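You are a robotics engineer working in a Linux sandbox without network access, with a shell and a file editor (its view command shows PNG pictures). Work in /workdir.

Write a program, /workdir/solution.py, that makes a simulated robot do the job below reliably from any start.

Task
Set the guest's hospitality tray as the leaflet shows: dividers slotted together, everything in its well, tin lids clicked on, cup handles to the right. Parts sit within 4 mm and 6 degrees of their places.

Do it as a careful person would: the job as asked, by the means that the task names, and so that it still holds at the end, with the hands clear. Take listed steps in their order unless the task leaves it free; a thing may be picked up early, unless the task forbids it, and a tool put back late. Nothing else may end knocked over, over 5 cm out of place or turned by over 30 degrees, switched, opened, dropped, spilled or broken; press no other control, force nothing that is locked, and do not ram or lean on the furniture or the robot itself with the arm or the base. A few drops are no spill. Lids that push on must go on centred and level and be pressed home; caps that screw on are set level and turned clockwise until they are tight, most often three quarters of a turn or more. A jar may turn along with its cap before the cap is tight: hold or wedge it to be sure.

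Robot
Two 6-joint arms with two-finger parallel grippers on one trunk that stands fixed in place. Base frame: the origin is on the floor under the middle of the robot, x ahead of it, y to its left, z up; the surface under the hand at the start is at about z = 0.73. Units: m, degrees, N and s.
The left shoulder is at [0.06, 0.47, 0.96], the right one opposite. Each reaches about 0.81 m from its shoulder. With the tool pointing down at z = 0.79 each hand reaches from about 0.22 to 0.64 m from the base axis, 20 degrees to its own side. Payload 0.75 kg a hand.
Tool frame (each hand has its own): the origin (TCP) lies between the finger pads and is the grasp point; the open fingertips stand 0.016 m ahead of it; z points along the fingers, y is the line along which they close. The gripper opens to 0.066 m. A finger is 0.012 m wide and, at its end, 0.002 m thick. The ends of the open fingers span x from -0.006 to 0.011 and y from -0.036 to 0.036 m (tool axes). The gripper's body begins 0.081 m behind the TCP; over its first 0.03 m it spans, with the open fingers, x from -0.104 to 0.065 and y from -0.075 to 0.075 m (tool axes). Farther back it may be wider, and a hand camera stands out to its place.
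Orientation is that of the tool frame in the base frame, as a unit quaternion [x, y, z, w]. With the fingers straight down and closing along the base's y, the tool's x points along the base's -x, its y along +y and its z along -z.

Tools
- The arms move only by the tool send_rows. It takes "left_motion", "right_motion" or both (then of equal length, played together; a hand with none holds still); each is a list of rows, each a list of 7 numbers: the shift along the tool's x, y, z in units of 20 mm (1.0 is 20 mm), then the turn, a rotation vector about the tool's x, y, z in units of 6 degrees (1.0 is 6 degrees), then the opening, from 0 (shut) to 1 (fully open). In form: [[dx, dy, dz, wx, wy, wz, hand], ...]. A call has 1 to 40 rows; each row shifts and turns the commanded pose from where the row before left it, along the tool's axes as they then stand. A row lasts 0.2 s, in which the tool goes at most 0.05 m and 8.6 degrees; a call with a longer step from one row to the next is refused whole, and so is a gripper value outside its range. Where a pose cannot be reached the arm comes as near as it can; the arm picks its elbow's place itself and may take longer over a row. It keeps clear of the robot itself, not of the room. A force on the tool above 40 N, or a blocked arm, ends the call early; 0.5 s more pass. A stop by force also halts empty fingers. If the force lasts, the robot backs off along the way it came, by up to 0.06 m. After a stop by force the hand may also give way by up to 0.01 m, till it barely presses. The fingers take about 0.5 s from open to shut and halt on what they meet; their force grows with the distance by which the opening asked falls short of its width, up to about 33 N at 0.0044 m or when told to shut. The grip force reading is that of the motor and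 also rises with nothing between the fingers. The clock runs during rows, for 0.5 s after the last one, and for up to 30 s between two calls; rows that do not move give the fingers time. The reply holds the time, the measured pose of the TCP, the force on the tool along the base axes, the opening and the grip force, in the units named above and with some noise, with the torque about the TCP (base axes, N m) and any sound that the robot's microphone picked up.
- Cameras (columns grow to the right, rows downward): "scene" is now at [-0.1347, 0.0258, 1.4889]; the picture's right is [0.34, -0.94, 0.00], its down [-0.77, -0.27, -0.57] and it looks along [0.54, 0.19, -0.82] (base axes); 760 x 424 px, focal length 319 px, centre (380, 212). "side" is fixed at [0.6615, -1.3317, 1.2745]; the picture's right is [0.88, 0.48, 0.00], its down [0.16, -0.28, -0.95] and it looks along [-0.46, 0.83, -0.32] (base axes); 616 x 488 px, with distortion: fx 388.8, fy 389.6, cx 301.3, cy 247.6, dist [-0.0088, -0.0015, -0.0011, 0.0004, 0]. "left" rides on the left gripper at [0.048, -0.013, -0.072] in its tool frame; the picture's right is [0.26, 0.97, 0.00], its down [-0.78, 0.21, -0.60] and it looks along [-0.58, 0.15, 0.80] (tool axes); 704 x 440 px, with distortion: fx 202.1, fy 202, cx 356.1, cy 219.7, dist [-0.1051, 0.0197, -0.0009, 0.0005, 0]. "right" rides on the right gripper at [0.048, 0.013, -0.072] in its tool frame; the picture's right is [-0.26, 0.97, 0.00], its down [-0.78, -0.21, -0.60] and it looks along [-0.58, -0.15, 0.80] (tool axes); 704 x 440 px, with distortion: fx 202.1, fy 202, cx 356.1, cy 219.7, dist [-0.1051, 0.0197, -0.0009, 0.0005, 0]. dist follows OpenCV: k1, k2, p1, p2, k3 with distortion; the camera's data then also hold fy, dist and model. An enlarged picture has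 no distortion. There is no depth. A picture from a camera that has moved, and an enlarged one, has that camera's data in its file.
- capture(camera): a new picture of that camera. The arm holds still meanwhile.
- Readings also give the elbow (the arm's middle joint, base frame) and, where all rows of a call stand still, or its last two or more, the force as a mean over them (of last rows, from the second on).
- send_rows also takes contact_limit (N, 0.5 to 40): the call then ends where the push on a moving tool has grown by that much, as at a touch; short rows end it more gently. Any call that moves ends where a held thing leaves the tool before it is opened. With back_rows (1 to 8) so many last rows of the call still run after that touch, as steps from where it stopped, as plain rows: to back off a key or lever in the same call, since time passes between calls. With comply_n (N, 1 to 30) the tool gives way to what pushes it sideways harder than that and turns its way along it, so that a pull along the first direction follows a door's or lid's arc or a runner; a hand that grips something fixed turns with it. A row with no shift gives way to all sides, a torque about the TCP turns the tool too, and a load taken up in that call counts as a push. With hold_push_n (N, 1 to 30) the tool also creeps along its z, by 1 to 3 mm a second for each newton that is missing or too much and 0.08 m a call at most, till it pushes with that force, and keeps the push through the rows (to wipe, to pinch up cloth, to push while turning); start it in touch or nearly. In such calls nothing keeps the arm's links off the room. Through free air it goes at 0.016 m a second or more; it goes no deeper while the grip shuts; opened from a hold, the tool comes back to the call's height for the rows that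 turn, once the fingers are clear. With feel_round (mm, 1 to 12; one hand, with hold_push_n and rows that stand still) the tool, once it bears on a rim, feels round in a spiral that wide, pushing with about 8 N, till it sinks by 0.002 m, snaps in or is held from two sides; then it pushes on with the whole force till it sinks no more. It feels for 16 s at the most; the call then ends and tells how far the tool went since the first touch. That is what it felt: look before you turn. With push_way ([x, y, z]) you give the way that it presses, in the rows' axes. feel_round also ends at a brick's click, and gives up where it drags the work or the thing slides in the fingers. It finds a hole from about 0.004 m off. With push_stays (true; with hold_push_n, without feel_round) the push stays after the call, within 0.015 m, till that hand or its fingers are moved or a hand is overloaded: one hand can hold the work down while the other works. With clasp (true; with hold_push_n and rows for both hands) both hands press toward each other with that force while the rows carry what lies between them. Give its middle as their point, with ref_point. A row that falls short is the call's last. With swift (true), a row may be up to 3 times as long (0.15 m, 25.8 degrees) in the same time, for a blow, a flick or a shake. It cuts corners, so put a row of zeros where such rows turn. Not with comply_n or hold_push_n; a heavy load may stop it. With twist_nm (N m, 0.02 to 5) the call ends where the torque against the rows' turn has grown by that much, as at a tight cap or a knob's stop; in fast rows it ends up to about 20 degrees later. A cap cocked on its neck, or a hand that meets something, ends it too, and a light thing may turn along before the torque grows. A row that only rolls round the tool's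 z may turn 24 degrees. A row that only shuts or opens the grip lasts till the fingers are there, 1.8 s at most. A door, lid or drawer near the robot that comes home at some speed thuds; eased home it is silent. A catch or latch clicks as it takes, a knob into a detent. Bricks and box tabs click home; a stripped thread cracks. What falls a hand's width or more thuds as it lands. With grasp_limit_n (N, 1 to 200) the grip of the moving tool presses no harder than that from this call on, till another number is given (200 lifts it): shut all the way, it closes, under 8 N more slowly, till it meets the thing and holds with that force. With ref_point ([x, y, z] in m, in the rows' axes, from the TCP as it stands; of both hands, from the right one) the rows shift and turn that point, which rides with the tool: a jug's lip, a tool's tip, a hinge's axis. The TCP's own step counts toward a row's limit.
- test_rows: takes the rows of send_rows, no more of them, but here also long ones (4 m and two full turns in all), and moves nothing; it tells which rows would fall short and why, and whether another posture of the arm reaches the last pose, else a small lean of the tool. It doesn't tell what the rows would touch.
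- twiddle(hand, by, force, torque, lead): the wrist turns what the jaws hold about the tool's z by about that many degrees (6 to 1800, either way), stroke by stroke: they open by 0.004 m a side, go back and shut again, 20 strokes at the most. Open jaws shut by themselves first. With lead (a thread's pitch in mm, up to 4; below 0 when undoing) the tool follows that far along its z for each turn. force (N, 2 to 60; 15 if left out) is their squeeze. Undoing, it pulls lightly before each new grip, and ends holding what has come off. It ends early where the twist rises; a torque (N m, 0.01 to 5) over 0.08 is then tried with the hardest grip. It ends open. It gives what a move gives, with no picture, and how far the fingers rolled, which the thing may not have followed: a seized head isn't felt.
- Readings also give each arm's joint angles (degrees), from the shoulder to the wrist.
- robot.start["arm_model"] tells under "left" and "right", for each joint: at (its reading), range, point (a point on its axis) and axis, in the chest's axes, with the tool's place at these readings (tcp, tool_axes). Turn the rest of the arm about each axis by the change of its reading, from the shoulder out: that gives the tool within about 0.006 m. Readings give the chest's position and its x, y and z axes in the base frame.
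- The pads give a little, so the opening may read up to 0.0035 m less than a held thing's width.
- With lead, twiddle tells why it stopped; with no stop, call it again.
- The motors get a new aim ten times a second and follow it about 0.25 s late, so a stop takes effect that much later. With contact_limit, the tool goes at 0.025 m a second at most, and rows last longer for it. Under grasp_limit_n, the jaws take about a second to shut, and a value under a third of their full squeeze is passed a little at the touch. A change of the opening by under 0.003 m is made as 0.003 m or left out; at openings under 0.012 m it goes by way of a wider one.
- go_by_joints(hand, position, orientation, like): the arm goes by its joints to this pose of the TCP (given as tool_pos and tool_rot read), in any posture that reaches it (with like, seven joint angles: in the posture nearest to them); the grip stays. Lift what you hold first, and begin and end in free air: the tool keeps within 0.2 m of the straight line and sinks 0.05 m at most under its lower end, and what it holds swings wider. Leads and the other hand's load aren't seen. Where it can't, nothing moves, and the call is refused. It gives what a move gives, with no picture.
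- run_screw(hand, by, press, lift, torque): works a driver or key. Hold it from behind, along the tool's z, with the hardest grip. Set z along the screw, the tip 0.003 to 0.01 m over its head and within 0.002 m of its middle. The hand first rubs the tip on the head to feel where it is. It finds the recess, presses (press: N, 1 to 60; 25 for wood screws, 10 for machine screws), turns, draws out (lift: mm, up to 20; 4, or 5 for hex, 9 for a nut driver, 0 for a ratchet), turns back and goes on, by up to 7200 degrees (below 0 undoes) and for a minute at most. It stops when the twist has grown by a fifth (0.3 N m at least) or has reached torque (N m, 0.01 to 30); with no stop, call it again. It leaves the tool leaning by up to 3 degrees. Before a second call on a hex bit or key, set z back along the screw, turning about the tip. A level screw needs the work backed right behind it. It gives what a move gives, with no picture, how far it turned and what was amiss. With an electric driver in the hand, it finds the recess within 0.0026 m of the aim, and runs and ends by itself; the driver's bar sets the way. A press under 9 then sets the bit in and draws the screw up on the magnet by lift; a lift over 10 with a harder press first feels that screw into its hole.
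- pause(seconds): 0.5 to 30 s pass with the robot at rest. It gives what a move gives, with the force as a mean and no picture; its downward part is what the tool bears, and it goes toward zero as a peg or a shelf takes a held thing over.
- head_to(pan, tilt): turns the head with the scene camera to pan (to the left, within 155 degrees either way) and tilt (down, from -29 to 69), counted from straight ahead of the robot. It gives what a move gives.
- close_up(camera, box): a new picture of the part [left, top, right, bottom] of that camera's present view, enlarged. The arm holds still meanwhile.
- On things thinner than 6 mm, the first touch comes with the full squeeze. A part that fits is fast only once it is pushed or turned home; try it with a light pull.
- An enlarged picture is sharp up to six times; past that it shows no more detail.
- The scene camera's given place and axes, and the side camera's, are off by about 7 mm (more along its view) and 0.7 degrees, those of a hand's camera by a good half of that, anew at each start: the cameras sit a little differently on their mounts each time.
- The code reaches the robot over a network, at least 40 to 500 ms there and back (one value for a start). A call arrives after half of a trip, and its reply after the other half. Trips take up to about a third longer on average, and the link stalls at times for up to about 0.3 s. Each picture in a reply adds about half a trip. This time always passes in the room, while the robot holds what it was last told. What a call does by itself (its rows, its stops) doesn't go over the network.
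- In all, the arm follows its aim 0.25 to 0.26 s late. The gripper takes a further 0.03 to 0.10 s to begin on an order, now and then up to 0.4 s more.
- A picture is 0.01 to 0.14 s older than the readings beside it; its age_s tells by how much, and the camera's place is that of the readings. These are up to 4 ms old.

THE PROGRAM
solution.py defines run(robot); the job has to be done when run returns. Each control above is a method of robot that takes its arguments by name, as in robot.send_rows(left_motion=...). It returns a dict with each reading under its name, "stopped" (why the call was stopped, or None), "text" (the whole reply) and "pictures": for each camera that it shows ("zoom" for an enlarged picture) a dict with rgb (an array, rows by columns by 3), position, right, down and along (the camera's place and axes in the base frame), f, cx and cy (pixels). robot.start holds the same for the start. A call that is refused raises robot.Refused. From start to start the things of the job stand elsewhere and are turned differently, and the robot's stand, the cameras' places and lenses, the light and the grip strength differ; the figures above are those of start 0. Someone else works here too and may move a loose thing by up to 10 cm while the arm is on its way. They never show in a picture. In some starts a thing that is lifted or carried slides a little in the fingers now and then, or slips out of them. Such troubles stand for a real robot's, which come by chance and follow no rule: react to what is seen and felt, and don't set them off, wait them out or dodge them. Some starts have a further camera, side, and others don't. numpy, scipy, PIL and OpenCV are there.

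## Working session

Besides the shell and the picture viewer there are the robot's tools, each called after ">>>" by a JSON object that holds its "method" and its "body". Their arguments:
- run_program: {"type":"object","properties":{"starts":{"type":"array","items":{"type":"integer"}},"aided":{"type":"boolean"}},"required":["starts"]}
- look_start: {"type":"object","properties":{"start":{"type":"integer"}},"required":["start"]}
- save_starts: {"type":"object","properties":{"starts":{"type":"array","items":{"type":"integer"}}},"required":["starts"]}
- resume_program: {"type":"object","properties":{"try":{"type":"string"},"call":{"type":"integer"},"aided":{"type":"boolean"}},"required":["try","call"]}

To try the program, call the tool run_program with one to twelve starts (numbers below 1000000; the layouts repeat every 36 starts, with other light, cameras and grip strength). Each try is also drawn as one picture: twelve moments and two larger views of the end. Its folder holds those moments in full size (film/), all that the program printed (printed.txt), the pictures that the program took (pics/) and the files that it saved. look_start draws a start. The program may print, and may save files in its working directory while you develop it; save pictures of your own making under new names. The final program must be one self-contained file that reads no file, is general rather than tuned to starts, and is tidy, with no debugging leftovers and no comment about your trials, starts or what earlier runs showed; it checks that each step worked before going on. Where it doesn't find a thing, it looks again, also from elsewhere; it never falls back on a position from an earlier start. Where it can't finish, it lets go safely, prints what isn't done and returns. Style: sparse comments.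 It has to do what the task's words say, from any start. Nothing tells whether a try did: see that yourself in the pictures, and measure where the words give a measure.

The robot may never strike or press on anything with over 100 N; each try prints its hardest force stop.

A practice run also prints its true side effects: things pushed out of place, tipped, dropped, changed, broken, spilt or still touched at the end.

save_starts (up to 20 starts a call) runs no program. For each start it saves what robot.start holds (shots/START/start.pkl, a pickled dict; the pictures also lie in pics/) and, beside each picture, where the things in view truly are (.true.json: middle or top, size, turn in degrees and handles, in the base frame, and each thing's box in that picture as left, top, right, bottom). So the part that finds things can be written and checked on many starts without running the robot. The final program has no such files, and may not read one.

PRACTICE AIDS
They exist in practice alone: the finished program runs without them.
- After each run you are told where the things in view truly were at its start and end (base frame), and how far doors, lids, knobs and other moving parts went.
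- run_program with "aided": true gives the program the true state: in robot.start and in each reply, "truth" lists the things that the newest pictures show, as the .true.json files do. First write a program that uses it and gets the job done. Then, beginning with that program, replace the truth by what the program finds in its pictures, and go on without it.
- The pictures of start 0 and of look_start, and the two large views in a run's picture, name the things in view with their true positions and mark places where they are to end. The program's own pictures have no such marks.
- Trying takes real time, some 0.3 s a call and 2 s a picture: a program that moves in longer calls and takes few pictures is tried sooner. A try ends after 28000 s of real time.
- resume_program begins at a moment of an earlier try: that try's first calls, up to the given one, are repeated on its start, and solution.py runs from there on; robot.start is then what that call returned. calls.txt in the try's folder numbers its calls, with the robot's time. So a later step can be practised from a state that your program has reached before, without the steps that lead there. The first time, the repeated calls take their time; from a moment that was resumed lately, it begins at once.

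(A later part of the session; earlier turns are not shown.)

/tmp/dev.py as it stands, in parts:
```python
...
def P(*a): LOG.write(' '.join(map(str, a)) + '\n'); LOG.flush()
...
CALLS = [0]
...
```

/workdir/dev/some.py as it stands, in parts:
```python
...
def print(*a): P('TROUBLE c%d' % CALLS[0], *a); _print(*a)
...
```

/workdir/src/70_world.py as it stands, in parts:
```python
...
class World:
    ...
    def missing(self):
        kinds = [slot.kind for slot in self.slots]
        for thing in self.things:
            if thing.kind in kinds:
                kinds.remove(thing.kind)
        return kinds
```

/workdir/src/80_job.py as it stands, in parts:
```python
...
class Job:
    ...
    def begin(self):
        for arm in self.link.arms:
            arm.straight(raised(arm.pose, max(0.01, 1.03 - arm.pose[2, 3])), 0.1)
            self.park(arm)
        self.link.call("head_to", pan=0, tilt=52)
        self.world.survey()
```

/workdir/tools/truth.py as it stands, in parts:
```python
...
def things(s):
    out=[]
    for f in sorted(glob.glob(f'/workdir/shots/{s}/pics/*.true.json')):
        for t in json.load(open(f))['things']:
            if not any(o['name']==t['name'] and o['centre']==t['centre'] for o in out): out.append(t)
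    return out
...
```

```bash
cd /workdir; for f in dev/common.py dev/some.py dev/saucer.py tools/build.sh tools/some.sh tools/out.sh tools/lib.py tools/truth.py tools/fits.py; do echo "=== $f"; cat $f; done; ls exp tools dev
```

```text
=== dev/common.py


import pickle, time, traceback, os
np.set_printoptions(precision=2, suppress=True, linewidth=200)
LOG = open('out.txt', 'w')
def P(*a): LOG.write(' '.join(map(str, a)) + '\n'); LOG.flush()
def mmdeg(d): return np.r_[d[:3] / MM, d[3:] / DEG].round(2)
CALLS = [0]
_call = Link.call
def call(self, name, **kw):
    q0 = [a.pose for a in self.arms]
    r = _call(self, name, **kw); CALLS[0] += 1
    if name in ('capture', 'close_up'):
        for a, T in zip(self.arms, q0):
            if norm(gap(a.pose, T)[:3]) > 0.00035: P('     drift', a.name, mmdeg(gap(a.pose, T)))
    if r.get('stopped') or any(w in r['text'].lower() for w in ('click', 'thud', 'sound', 'crack')): P('   !!', CALLS[0], name, r.get('stopped'), [l for l in r['text'].split('\n') if any(w in l.lower() for w in ('click', 'thud', 'sound', 'crack'))])
    return r
Link.call = call
_locate = locate
NAME = {round(k.shape.size * 1e5 + k.shape.height * 1e7): k.name.split()[-1] for k in KINDS.values()}
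NFIT = [0]
def locate(shape, prior, cov, sights, keep=3):
    f = _locate(shape, prior, cov, sights, keep)
    NFIT[0] += 1
    if CALLS[0] > QUIET[0]:
        P('     fit%d c%d %-8s m%.2f n%d rms%.2f d' % (NFIT[0], CALLS[0], NAME.get(round(shape.size * 1e5 + shape.height * 1e7), type(shape).__name__) if hasattr(shape, "height") else "fingers", f.match, f.count, f.rms), mmdeg(gap(f.T, prior)), 'sd', mmdeg(np.sqrt(np.diag(f.cov)))[:3])
        if isinstance(shape, TrayShape) and f.match < 0.65: pickle.dump((prior, cov, [(v.rgb, v.f, v.c, v.dist, v.told, C, m) for v, C, m in sights]), open('bad%d.pkl' % NFIT[0], 'wb'))
        if SAVE[0]:
            ims = []
            for view, C, mask in sights:
                k = min(3, 700 / max(view.w, view.h))
                im = (255 * (view.rgb / 255.) ** 0.7)
                if mask is not None: im[mask > 0] = im[mask > 0] * 0.7 + (0, 0, 60)
                im = cv2.resize(im.astype(np.uint8), None, fx=k, fy=k, interpolation=cv2.INTER_CUBIC)
                uv, n, J = sample(shape, f.T, view, C, mask, step_for(shape, f.T, view, C, 3))
                if len(uv):
                    o, w = view.edges(uv, n, 2)
                    for p, a, b in zip(uv, o, w):
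                        cv2.circle(im, tuple(np.rint(((p + 0.5) * k - 0.5) * 16).astype(int)), 12, (0, 255, 0) if b > 0 and abs(a) < 1 else (255, 0, 0), -1, cv2.LINE_AA, 4)
                ims.append(im)
            h = max(i.shape[0] for i in ims)
            cv2.imwrite('fit%d.jpg' % NFIT[0], np.hstack([np.pad(i, ((0, h - i.shape[0]), (0, 4), (0, 0))) for i in ims])[..., ::-1])
    return f
QUIET, SAVE = [10 ** 9], [1]
def traced(cls, name, after):
    f = getattr(cls, name)
    def g(self, *a, **k):
        r = f(self, *a, **k); after(self, r, *a, **k); return r
    setattr(cls, name, g)
def _st(arm, r, T, *a, **k): P('    straight c%d err' % CALLS[0], mmdeg(gap(arm.pose @ (arm.hold if arm.held else np.eye(4)), T @ (arm.hold if arm.held else np.eye(4)))), 'F', arm.force, 'w %.1f' % (arm.width / MM))
traced(Arm, 'straight', _st)
traced(Arm, 'grip', lambda arm, r, *a: P('    grip c%d w %.1f f %.1f' % (CALLS[0], arm.width / MM, arm.link.state[arm.name + '_grip_force'])))
traced(Job, 'travel', lambda job, r, arm, T: P('   travel c%d' % CALLS[0], arm.name, T[:3, 3] * 1000, 'err', mmdeg(gap(arm.pose, T))))
traced(Job, 'release', lambda job, r, arm, slot: P('  PLACED' if slot.thing else '  MISPLACED', slot.kind.name, mmdeg(gap(inv(job.world.tray.T) @ LAST[0].T, slot.seat)), 'tilt %.1f' % (tilt_of(LAST[0].T) / DEG), 't %.0f' % job.link.state['clock']))
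_pick = Job.pick
def pick(job, arm, thing, take, keep):
    T = thing.T @ take
    P('PICK c%d' % CALLS[0], thing.kind.name, arm.name, thing.T[:3, 3] * 1000, 'grasp', take[:3, 3] * 1000, 'lean %.0f' % (tilt_of(T) / DEG), 'q', np.degrees(arm.joints(T)).round())
    _pick(job, arm, thing, take, keep)
    P('  HELD', mmdeg(gap(arm.hold, inv(keep))), 'w %.1f' % (arm.width / MM))
Job.pick = pick
_put = Job.put
def put(job, arm, slot):
    LAST[0] = arm.held; P('PUT c%d' % CALLS[0], slot.kind.name, slot.seat[:3, 3] * 1000); _put(job, arm, slot)
Job.put = put
_pano = Link.panorama
def panorama(self, *a, **k):
    v = _pano(self, *a, **k)
    pickle.dump(dict(rgb=v.rgb, f=v.f[0], cx=v.c[0] + .5, cy=v.c[1] + .5, position=v.told[:3, 3], right=v.told[:3, 0], down=v.told[:3, 1], along=v.told[:3, 2]), open('pano.pkl' if not os.path.exists('pano.pkl') else 'pano%d.pkl' % CALLS[0], 'wb'))
    return v
Link.panorama = panorama
STEPS = []
_step = Arm.step
def step_(arm, q, free=True):
    q0 = arm.q.copy(); a0 = None if arm.aim is None else arm.aim.copy()
    _step(arm, q, free)
    STEPS.append(dict(c=CALLS[0], arm=arm.name, q0=q0, want=np.array(q), q=arm.q.copy(), aim=arm.aim.copy(), a0=a0, free=free, held=arm.held and arm.held.kind.name, F=arm.force))
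    if len(STEPS) % 10 == 0: pickle.dump(STEPS, open('steps.pkl', 'wb'))
    if VERBOSE[0]:
        H = arm.hold if arm.held else pose(PAD)
        P('      step c%d' % CALLS[0], 'dq', np.degrees(q - q0), 'miss', np.degrees(arm.q - q), 'xyz', mmdeg(gap(arm.pose @ H, arm.truly(np.array(q)) @ H))[:3], 'F', arm.force, '' if free else 'touch')
Arm.step = step_
VERBOSE = [0]
traced(Job, 'lower', lambda job, r, arm, T, point, *a: P('    lower c%d err' % CALLS[0], mmdeg(gap(arm.pose @ point, T @ point))))
traced(Job, 'sink', lambda job, r, arm, T, *a: P('    sink c%d err' % CALLS[0], mmdeg(gap(arm.pose @ arm.hold, T @ arm.hold)), 'F', arm.force))
traced(Job, 'look_down', lambda job, r, arm, slot: P('    look_down c%d' % CALLS[0], r, 'thing-goal', mmdeg(gap(arm.held.T, job.world.goal(slot)))[:3], 'tilt %.1f' % (tilt_of(arm.held.T) / DEG), 'w %.1f' % (arm.width / MM)))
traced(Arm, 'push', lambda arm, r, f: P('    push c%d %d' % (CALLS[0], f), 'at', (arm.pose @ (arm.hold if arm.held else np.eye(4)))[:3, 3] * 1000, 'F', arm.force))
LAST = [None]
=== dev/some.py
_print = print
def print(*a): P('TROUBLE c%d' % CALLS[0], *a); _print(*a)
def run(robot):
    t0 = time.time()
    job = Job(robot)
    try:
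        job.begin(); QUIET[0] = 0
        P('MISSING', [k.name for k in job.world.missing()])
        for i in WHICH:
            slot = job.world.slots[i]
            if slot.base is None or slot.base.thing: job.complete(slot, TRIES[0])
            if any(a.held for a in job.link.arms): break
    except Exception:
        P(traceback.format_exc())
    P('END undone', [job.world.slots[i].kind.name for i in WHICH if job.world.slots[i].thing is None], 'real %.0f cpu %.0f' % (time.time() - t0, time.process_time()))
    pickle.dump(STEPS, open('steps.pkl', 'wb'))
TRIES = [3]
_unlike = unlike
def unlike(*a):
    r = _unlike(*a); P('    unlike %.2f' % r); return r
=== dev/saucer.py
def run(robot):
    job = Job(robot); w = job.world
    job.begin(); QUIET[0] = 10**9
    try:
        arm = job.link.arms[0]; job.ready(arm)
        s = min([t for t in w.things if t.kind.name == 'saucer'], key=lambda t: t.T[1, 3])
        n = 0
        for lean, z, extra in ((0, 7.9, 0.002), (0, 7.9, 0.003), (25, 7.7, 0.003), (40, 7.7, 0.004), (0, 7.9, 0.0045)):
            d = s.T[:3, 3] - arm.chain.base
            R = hand_down(np.arctan2(d[1], d[0]) + (0 if lean == 0 else -1.4), lean * DEG)
            tip = np.array([3 if lean == 0 else 6.5, 0, 16.6]) * MM
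            def aim(): return pose(s.T[:3, 3] + UP * z * MM - R @ tip, R)
            arm.opening = 0.026 / SPAN
            job.travel(arm, raised(aim(), 0.03)); job.look(arm, s, 25)
            arm.straight(raised(aim(), 0.012), 0.02); job.look(arm, s)
            job.lower(arm, raised(aim(), 0.001), pose(tip), (0.6, 0.6, 0.7, 1.2, 2, 2), 0.005)
            arm.push(2); arm.relax()
            P('z', (arm.pose[2, 3] - aim()[2, 3]) * 1000)
            def pic():
                nonlocal n
                cv2.imwrite('p%d.png' % n, arm.picture().rgb[..., ::-1]); n += 1
                P('   truth', [(x['centre'], x['tilt']) for x in job.link.state['truth'] if x['name'] == 'saucer' and x['centre'][1] < 0.35], 'w %.1f f %.1f' % (arm.width / MM, job.link.state['left_grip_force']))
            P('TRY', lean, z, extra); arm.grip(0.032); arm.grip(0.038 + extra); arm.grip(0.038 + extra); P('w %.1f' % (arm.width / MM))
            low = arm.pose
            try:
                arm.straight(raised(low, 0.024), 0.013); pic()
                
                arm.straight(raised(low, 0.002), 0.013)
            except Trouble as e: P(e)
            arm.grip(0.026); arm.straight(raised(arm.pose, 0.03), 0.016)
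            pic(); s.cov = spread(np.array([3, 3, 1]), 1); job.look(arm, s, 25)
    except Exception:
        P(traceback.format_exc()[-500:])
=== tools/build.sh
#!/bin/bash
# build.sh [dev file]: joins src/*.py (and a dev file) into solution.py
cd /workdir; cat src/*.py $1 > solution.py; python -m py_compile solution.py && wc -l solution.py
=== tools/some.sh
#!/bin/bash
cd /workdir; (cat dev/common.py dev/some.py; echo "WHICH=[$1]"; echo "$2") > /tmp/dev.py; tools/build.sh /tmp/dev.py
=== tools/out.sh
#!/bin/bash
# out.sh START : prints newest log
cat $(ls -d /workdir/runs/*_start$1 | tail -1)/out.txt | sed 's/  */ /g; s/\[ /[/g; s/ \]/]/g' | cut -c1-200
=== tools/lib.py
import glob, json, pickle, sys
for f in sorted(glob.glob('/workdir/src/*.py')):
    exec(compile(open(f).read(), f, 'exec'), globals())
np.set_printoptions(precision=4, suppress=True, linewidth=200)
def loadpic(path):
    p=json.load(open(path.replace('.png','.json')))
    p['rgb']=cv2.cvtColor(cv2.imread(path),cv2.COLOR_BGR2RGB)
    return p
def load(path): return View(loadpic(path))
def show(name,rgb): cv2.imwrite('/workdir/view/'+name+'.png',cv2.cvtColor(np.ascontiguousarray(rgb),cv2.COLOR_RGB2BGR))
def overlay(view,items,k=1.5,gamma=0.7,crop=None):
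    im=cv2.resize((255*(view.rgb/255.)**gamma).astype(np.uint8),None,fx=k,fy=k,interpolation=cv2.INTER_CUBIC)
    for shape,T,C,mask in items:
        uv,n,J=sample(shape,T,view,C,mask,step_for(shape,T,view,C,3))
        if not len(uv): continue
        o,w=view.edges(uv,n,2)
        for p,a,b in zip(uv,o,w):
            cv2.circle(im,tuple(np.rint(((p+0.5)*k-0.5)*16).astype(int)),10,(0,255,0) if b>0 and abs(a)<1 else (255,0,0),-1,cv2.LINE_AA,4)
    if crop: im=im[int(crop[1]*k):int(crop[3]*k),int(crop[0]*k):int(crop[2]*k)]
    return im
def grid(ims,cols=2):
    h=max(i.shape[0] for i in ims); w=max(i.shape[1] for i in ims); rows=(len(ims)+cols-1)//cols
    M=np.zeros((rows*h,cols*w,3),np.uint8)
    for k,i in enumerate(ims): M[(k//cols)*h:(k//cols)*h+i.shape[0],(k%cols)*w:(k%cols)*w+i.shape[1]]=i
    return M
def mmdeg(d): return np.r_[d[:3]/MM,d[3:]/DEG].round(2)
def pano(s):
    return View(pickle.load(open(sorted(glob.glob(f'/workdir/runs/*_start{s}/pano.pkl'))[-1],'rb')))
=== tools/truth.py
import json,glob,sys
def things(s):
    out=[]
    for f in sorted(glob.glob(f'/workdir/shots/{s}/pics/*.true.json')):
        for t in json.load(open(f))['things']:
            if not any(o['name']==t['name'] and o['centre']==t['centre'] for o in out): out.append(t)
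    return out
if __name__=='__main__':
    for s in sys.argv[1:]:
        print('start',s)
        for t in sorted(things(s),key=lambda t:t['name']): print('  ',{k:v for k,v in t.items() if k!='box'})
=== tools/fits.py
import sys,cv2,glob,numpy as np
d=sorted(glob.glob('/workdir/runs/*_start%s'%sys.argv[1]))[-1] if sys.argv[1].isdigit() else '/workdir/runs/'+sys.argv[1]
ims=[cv2.imread(f'{d}/fit{n}.jpg') for n in sys.argv[2:]]
rows=[[]]
for i in ims:
    if sum(j.shape[1] for j in rows[-1])+i.shape[1]>1500 and rows[-1]: rows.append([])
    rows[-1].append(i)
R=[np.hstack([np.pad(i,((0,max(j.shape[0] for j in r)-i.shape[0]),(0,0),(0,0))) for i in r]) for r in rows]
w=max(r.shape[1] for r in R)
cv2.imwrite('/workdir/view/a.png',np.vstack([np.pad(r,((0,0),(0,w-r.shape[1]),(0,0))) for r in R]))
dev:
collect.py
common.py
lash.py
lid.py
rep.py
saucer.py
some.py
views.py

exp:
base.py
cal2.py
cal3.py
col.py
divcal.py
divreach.py
e7.py
e8.py
e9.py
field.pkl
field.py
field2.py
fingcal.py
jump.py
lash.py
leads.py
objcal.py
reach.py
rep.py
rep2.py
shapes0.py
steps.py
steps2.py
stiff.py
t1.py
t2.py
tfind.py
traycal.py

tools:
build.sh
cam.py
fits.py
kin.py
lib.py
mont.py
out.sh
plot.py
some.sh
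truth.py
views.py
```

View /workdir/start0/pics/000_scene.png

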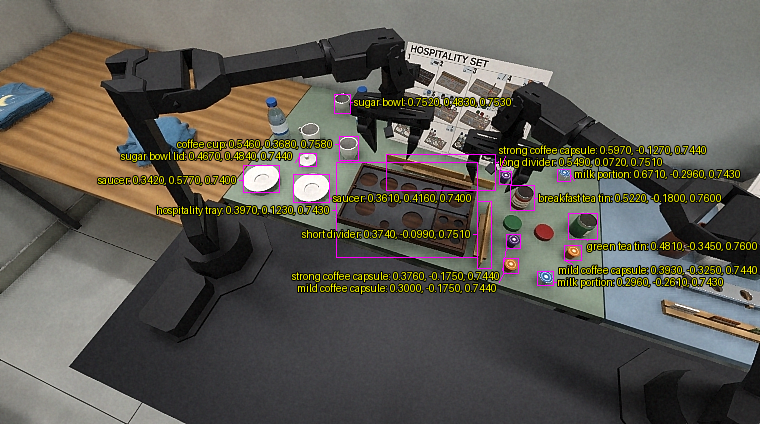

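```bash
cd /workdir && cat exp/tfind.py; python - <<'E'
import sys; sys.path.insert(0,'tools')
from truth import things
import collections
for s in range(36):
    c=collections.Counter(t['name'] for t in things(s))
    tr=[t for t in things(s) if 'tray' in t['name']][0]
    print(s, len(things(s)), 'cups',c['coffee cup'],'bottles',sum(v for k,v in c.items() if 'bottle' in k), 'tray',tr['centre'][:2],tr.get('turn',tr.get('yaw')), 'saucers',[t['centre'][:2] for t in things(s) if t['name']=='saucer'])
print(things(0)[:3])
E
```

```text
exec(open('tools/lib.py').read())
exec(open('tools/truth.py').read().split("if __name__")[0].replace('def things','def truth'))
import time; DEBUG=1
NAMES={'mild coffee capsule':'mild capsule','strong coffee capsule':'strong capsule','milk portion':'milk','green tea tin':'green tin','breakfast tea tin':'red tin','sugar bowl lid':'sugar lid','coffee cup':'cup','hospitality tray':'tray'}
WANT=['mild capsule']*2+['strong capsule']*2+['milk']*2+['green tin','red tin','sugar bowl','green lid','red lid','sugar lid']+['saucer','cup','bottle']*2
ims=[]
for s in map(int,sys.argv[1:]):
    v=pano(s); t0=time.time()
    fit=find_tray(v,[]); print('start',s,'tray',fit.match,fit.count,fit.rms,mmdeg(gap(fit.T,flat(*fit.T[:2,3],0.73,yaw_of(fit.T)))),time.time()-t0)
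    R=flat(0,0,0,yaw_of(fit.T))[:3,:3]@fit.T[:3,:3].T
    fix=pose(v.T[:3,3],R)@pose(-v.T[:3,3]); fix=raised(fix,TABLE-(fix@fit.T)[2,3]); v.T=fix@v.T
    th=[Thing(KINDS['tray'],fix@fit.T,None)]
    L=find_leaflet(v); print('leaf',L[:2,3],yaw_of(L)/DEG,time.time()-t0)
    th+=find_round(v,[KINDS[n] for n in WANT],th); print(time.time()-t0)
    for n in('long divider','short divider'):
        d=find_divider(KINDS[n],v,th)
        if d: th.append(d)
    print(time.time()-t0,len(th))
    tr=truth(s%36)
    for t in th:
        c=[o for o in tr if NAMES.get(o['name'],o['name'])==t.kind.name]
        o=min(c,key=lambda o:norm(o['centre'][:2]-t.T[:2,3])) if c else None
        e=colour_error(t,v,v.T,None) if t.kind.ring else 0
        print('  %-15s %.2f n%3d col %.2f'%(t.kind.name,getattr(t,'score',0),getattr(t,'count',0),e),t.T[:3,3].round(3),round(yaw_of(t.T)/DEG),o and (((t.T[:2,3]-o['centre'][:2])*1000).round(),o['yaw']))
    im=overlay(v,[(t.shape,t.T,v.T,None) for t in th],k=1)
    for p in v.project(apply(L,[(0,-.21,0),(0,.21,0)])): cv2.circle(im,tuple(p.astype(int)),5,(255,0,255),-1)
    ims.append(im[:,450:2250])
show('a',grid(ims,1))
0 16 cups 1 bottles 0 tray [0.397, 0.123] -88.0 saucers [[0.361, 0.416], [0.342, 0.577]]
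1 16 cups 1 bottles 0 tray [0.412, 0.018] -91.0 saucers [[0.349, 0.318], [0.361, 0.526]]
2 16 cups 1 bottles 0 tray [0.385, 0.016] 95.0 saucers [[0.35, 0.296], [0.341, 0.465]]
3 16 cups 1 bottles 0 tray [0.482, 0.066] -88.0 saucers [[0.408, 0.369], [0.431, 0.534]]
4 16 cups 1 bottles 0 tray [0.418, -0.076] -89.0 saucers [[0.331, 0.235], [0.339, 0.397]]
5 16 cups 1 bottles 0 tray [0.436, 0.009] -89.0 saucers [[0.332, 0.292], [0.33, 0.529]]
6 16 cups 1 bottles 0 tray [0.401, -0.045] -90.0 saucers [[0.316, 0.246], [0.327, 0.405]]
7 16 cups 1 bottles 0 tray [0.462, -0.035] -93.0 saucers [[0.391, 0.395], [0.759, 0.424]]
8 16 cups 1 bottles 0 tray [0.424, 0.014] -86.0 saucers [[0.348, 0.305], [0.376, 0.482]]
9 16 cups 1 bottles 0 tray [0.352, -0.043] -91.0 saucers [[0.284, 0.263], [0.293, 0.412]]
10 16 cups 1 bottles 0 tray [0.445, 0.077] -88.0 saucers [[0.375, 0.372], [0.4, 0.551]]
11 16 cups 1 bottles 0 tray [0.386, 0.066] -91.0 saucers [[0.359, 0.338], [0.366, 0.505]]
12 16 cups 1 bottles 0 tray [0.413, 0.025] -90.0 saucers [[0.346, 0.338], [0.334, 0.495]]
13 16 cups 1 bottles 0 tray [0.361, 0.018] -91.0 saucers [[0.294, 0.288], [0.248, 0.476]]
14 16 cups 1 bottles 0 tray [0.43, 0.118] -92.0 saucers [[0.313, 0.389], [0.356, 0.571]]
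15 16 cups 1 bottles 0 tray [0.413, 0.025] -90.0 saucers [[0.347, 0.281], [0.347, 0.453]]
16 16 cups 1 bottles 0 tray [0.34, -0.089] -90.0 saucers [[0.304, 0.171], [0.294, 0.318]]
17 16 cups 1 bottles 0 tray [0.4, -0.036] -94.0 saucers [[0.337, 0.253], [0.366, 0.454]]
18 16 cups 1 bottles 0 tray [0.458, 0.067] -88.0 saucers [[0.391, 0.352], [0.395, 0.489]]
19 16 cups 1 bottles 0 tray [0.375, 0.078] -89.0 saucers [[0.328, 0.336], [0.354, 0.47]]
20 16 cups 1 bottles 0 tray [0.457, -0.038] -87.0 saucers [[0.398, 0.27], [0.371, 0.428]]
21 16 cups 1 bottles 0 tray [0.374, -0.029] -92.0 saucers [[0.29, 0.266], [0.237, 0.41]]
22 16 cups 1 bottles 0 tray [0.415, 0.026] -92.0 saucers [[0.34, 0.342], [0.437, 0.53]]
23 16 cups 1 bottles 0 tray [0.473, -0.025] -93.0 saucers [[0.389, 0.243], [0.389, 0.428]]
24 16 cups 1 bottles 0 tray [0.363, 0.005] -91.0 saucers [[0.349, 0.271], [0.361, 0.474]]
25 16 cups 1 bottles 0 tray [0.429, -0.087] -93.0 saucers [[0.34, 0.193], [0.334, 0.386]]
26 16 cups 1 bottles 0 tray [0.41, 0.019] -91.0 saucers [[0.359, 0.324], [0.344, 0.483]]
27 16 cups 1 bottles 0 tray [0.427, 0.014] -87.0 saucers [[0.354, 0.328], [0.331, 0.464]]
28 16 cups 1 bottles 0 tray [0.402, 0.011] -92.0 saucers [[0.348, 0.287], [0.324, 0.444]]
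29 16 cups 1 bottles 0 tray [0.391, 0.117] -90.0 saucers [[0.343, 0.402], [0.308, 0.558]]
30 16 cups 1 bottles 0 tray [0.433, -0.089] -88.0 saucers [[0.345, 0.226], [0.322, 0.378]]
31 16 cups 1 bottles 0 tray [0.415, -0.078] -91.0 saucers [[0.361, 0.203], [0.327, 0.379]]
32 16 cups 1 bottles 0 tray [0.468, 0.009] -89.0 saucers [[0.392, 0.295], [0.378, 0.441]]
33 16 cups 1 bottles 0 tray [0.414, 0.069] -90.0 saucers [[0.333, 0.33], [0.35, 0.501]]
34 16 cups 1 bottles 0 tray [0.463, 0.075] -90.0 saucers [[0.386, 0.348], [0.393, 0.516]]
35 16 cups 1 bottles 0 tray [0.458, 0.02] -93.0 saucers [[0.4, 0.304], [0.407, 0.455]]
[{'name': 'hospitality tray', 'centre': [0.397, 0.123, 0.743], 'size': [0.36, 0.22, 0.026], 'yaw': -88.0, 'tilt': 0, 'foot_top_z': [0.73, 0.756], 'box': [232, 77, 453, 230]}, {'name': 'long divider', 'centre': [0.549, 0.072, 0.751], 'size': [0.342, 0.004, 0.034], 'yaw': -90.0, 'tilt': 0, 'foot_top_z': [0.734, 0.768], 'box': [270, 212, 374, 245]}, {'name': 'short divider', 'centre': [0.374, -0.099, 0.751], 'size': [0.202, 0.004, 0.034], 'yaw': 2.0, 'tilt': 0, 'foot_top_z': [0.734, 0.768], 'box': [197, 55, 238, 173]}]
```

```bash
cd /workdir && cat > dev/survey.py <<'E'
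def run(robot):
    t0 = time.time()
    job = Job(robot); w = job.world
    try:
        job.begin()
        P('MISSING', [k.name for k in w.missing()], list(w.fixtures))
        pickle.dump(dict(things=[(t.kind.name, t.T) for t in w.things], fixtures=w.fixtures, head=w.head), open('world.pkl', 'wb'))
    except Exception:
        P(traceback.format_exc())
    P('END real %.0f cpu %.0f' % (time.time() - t0, time.process_time()), 'start %.0f' % (t0 % 10000), 'calls', CALLS[0])
E
cat dev/common.py dev/survey.py > /tmp/dev.py; tools/build.sh /tmp/dev.py
```

```text
1981 solution.py
```

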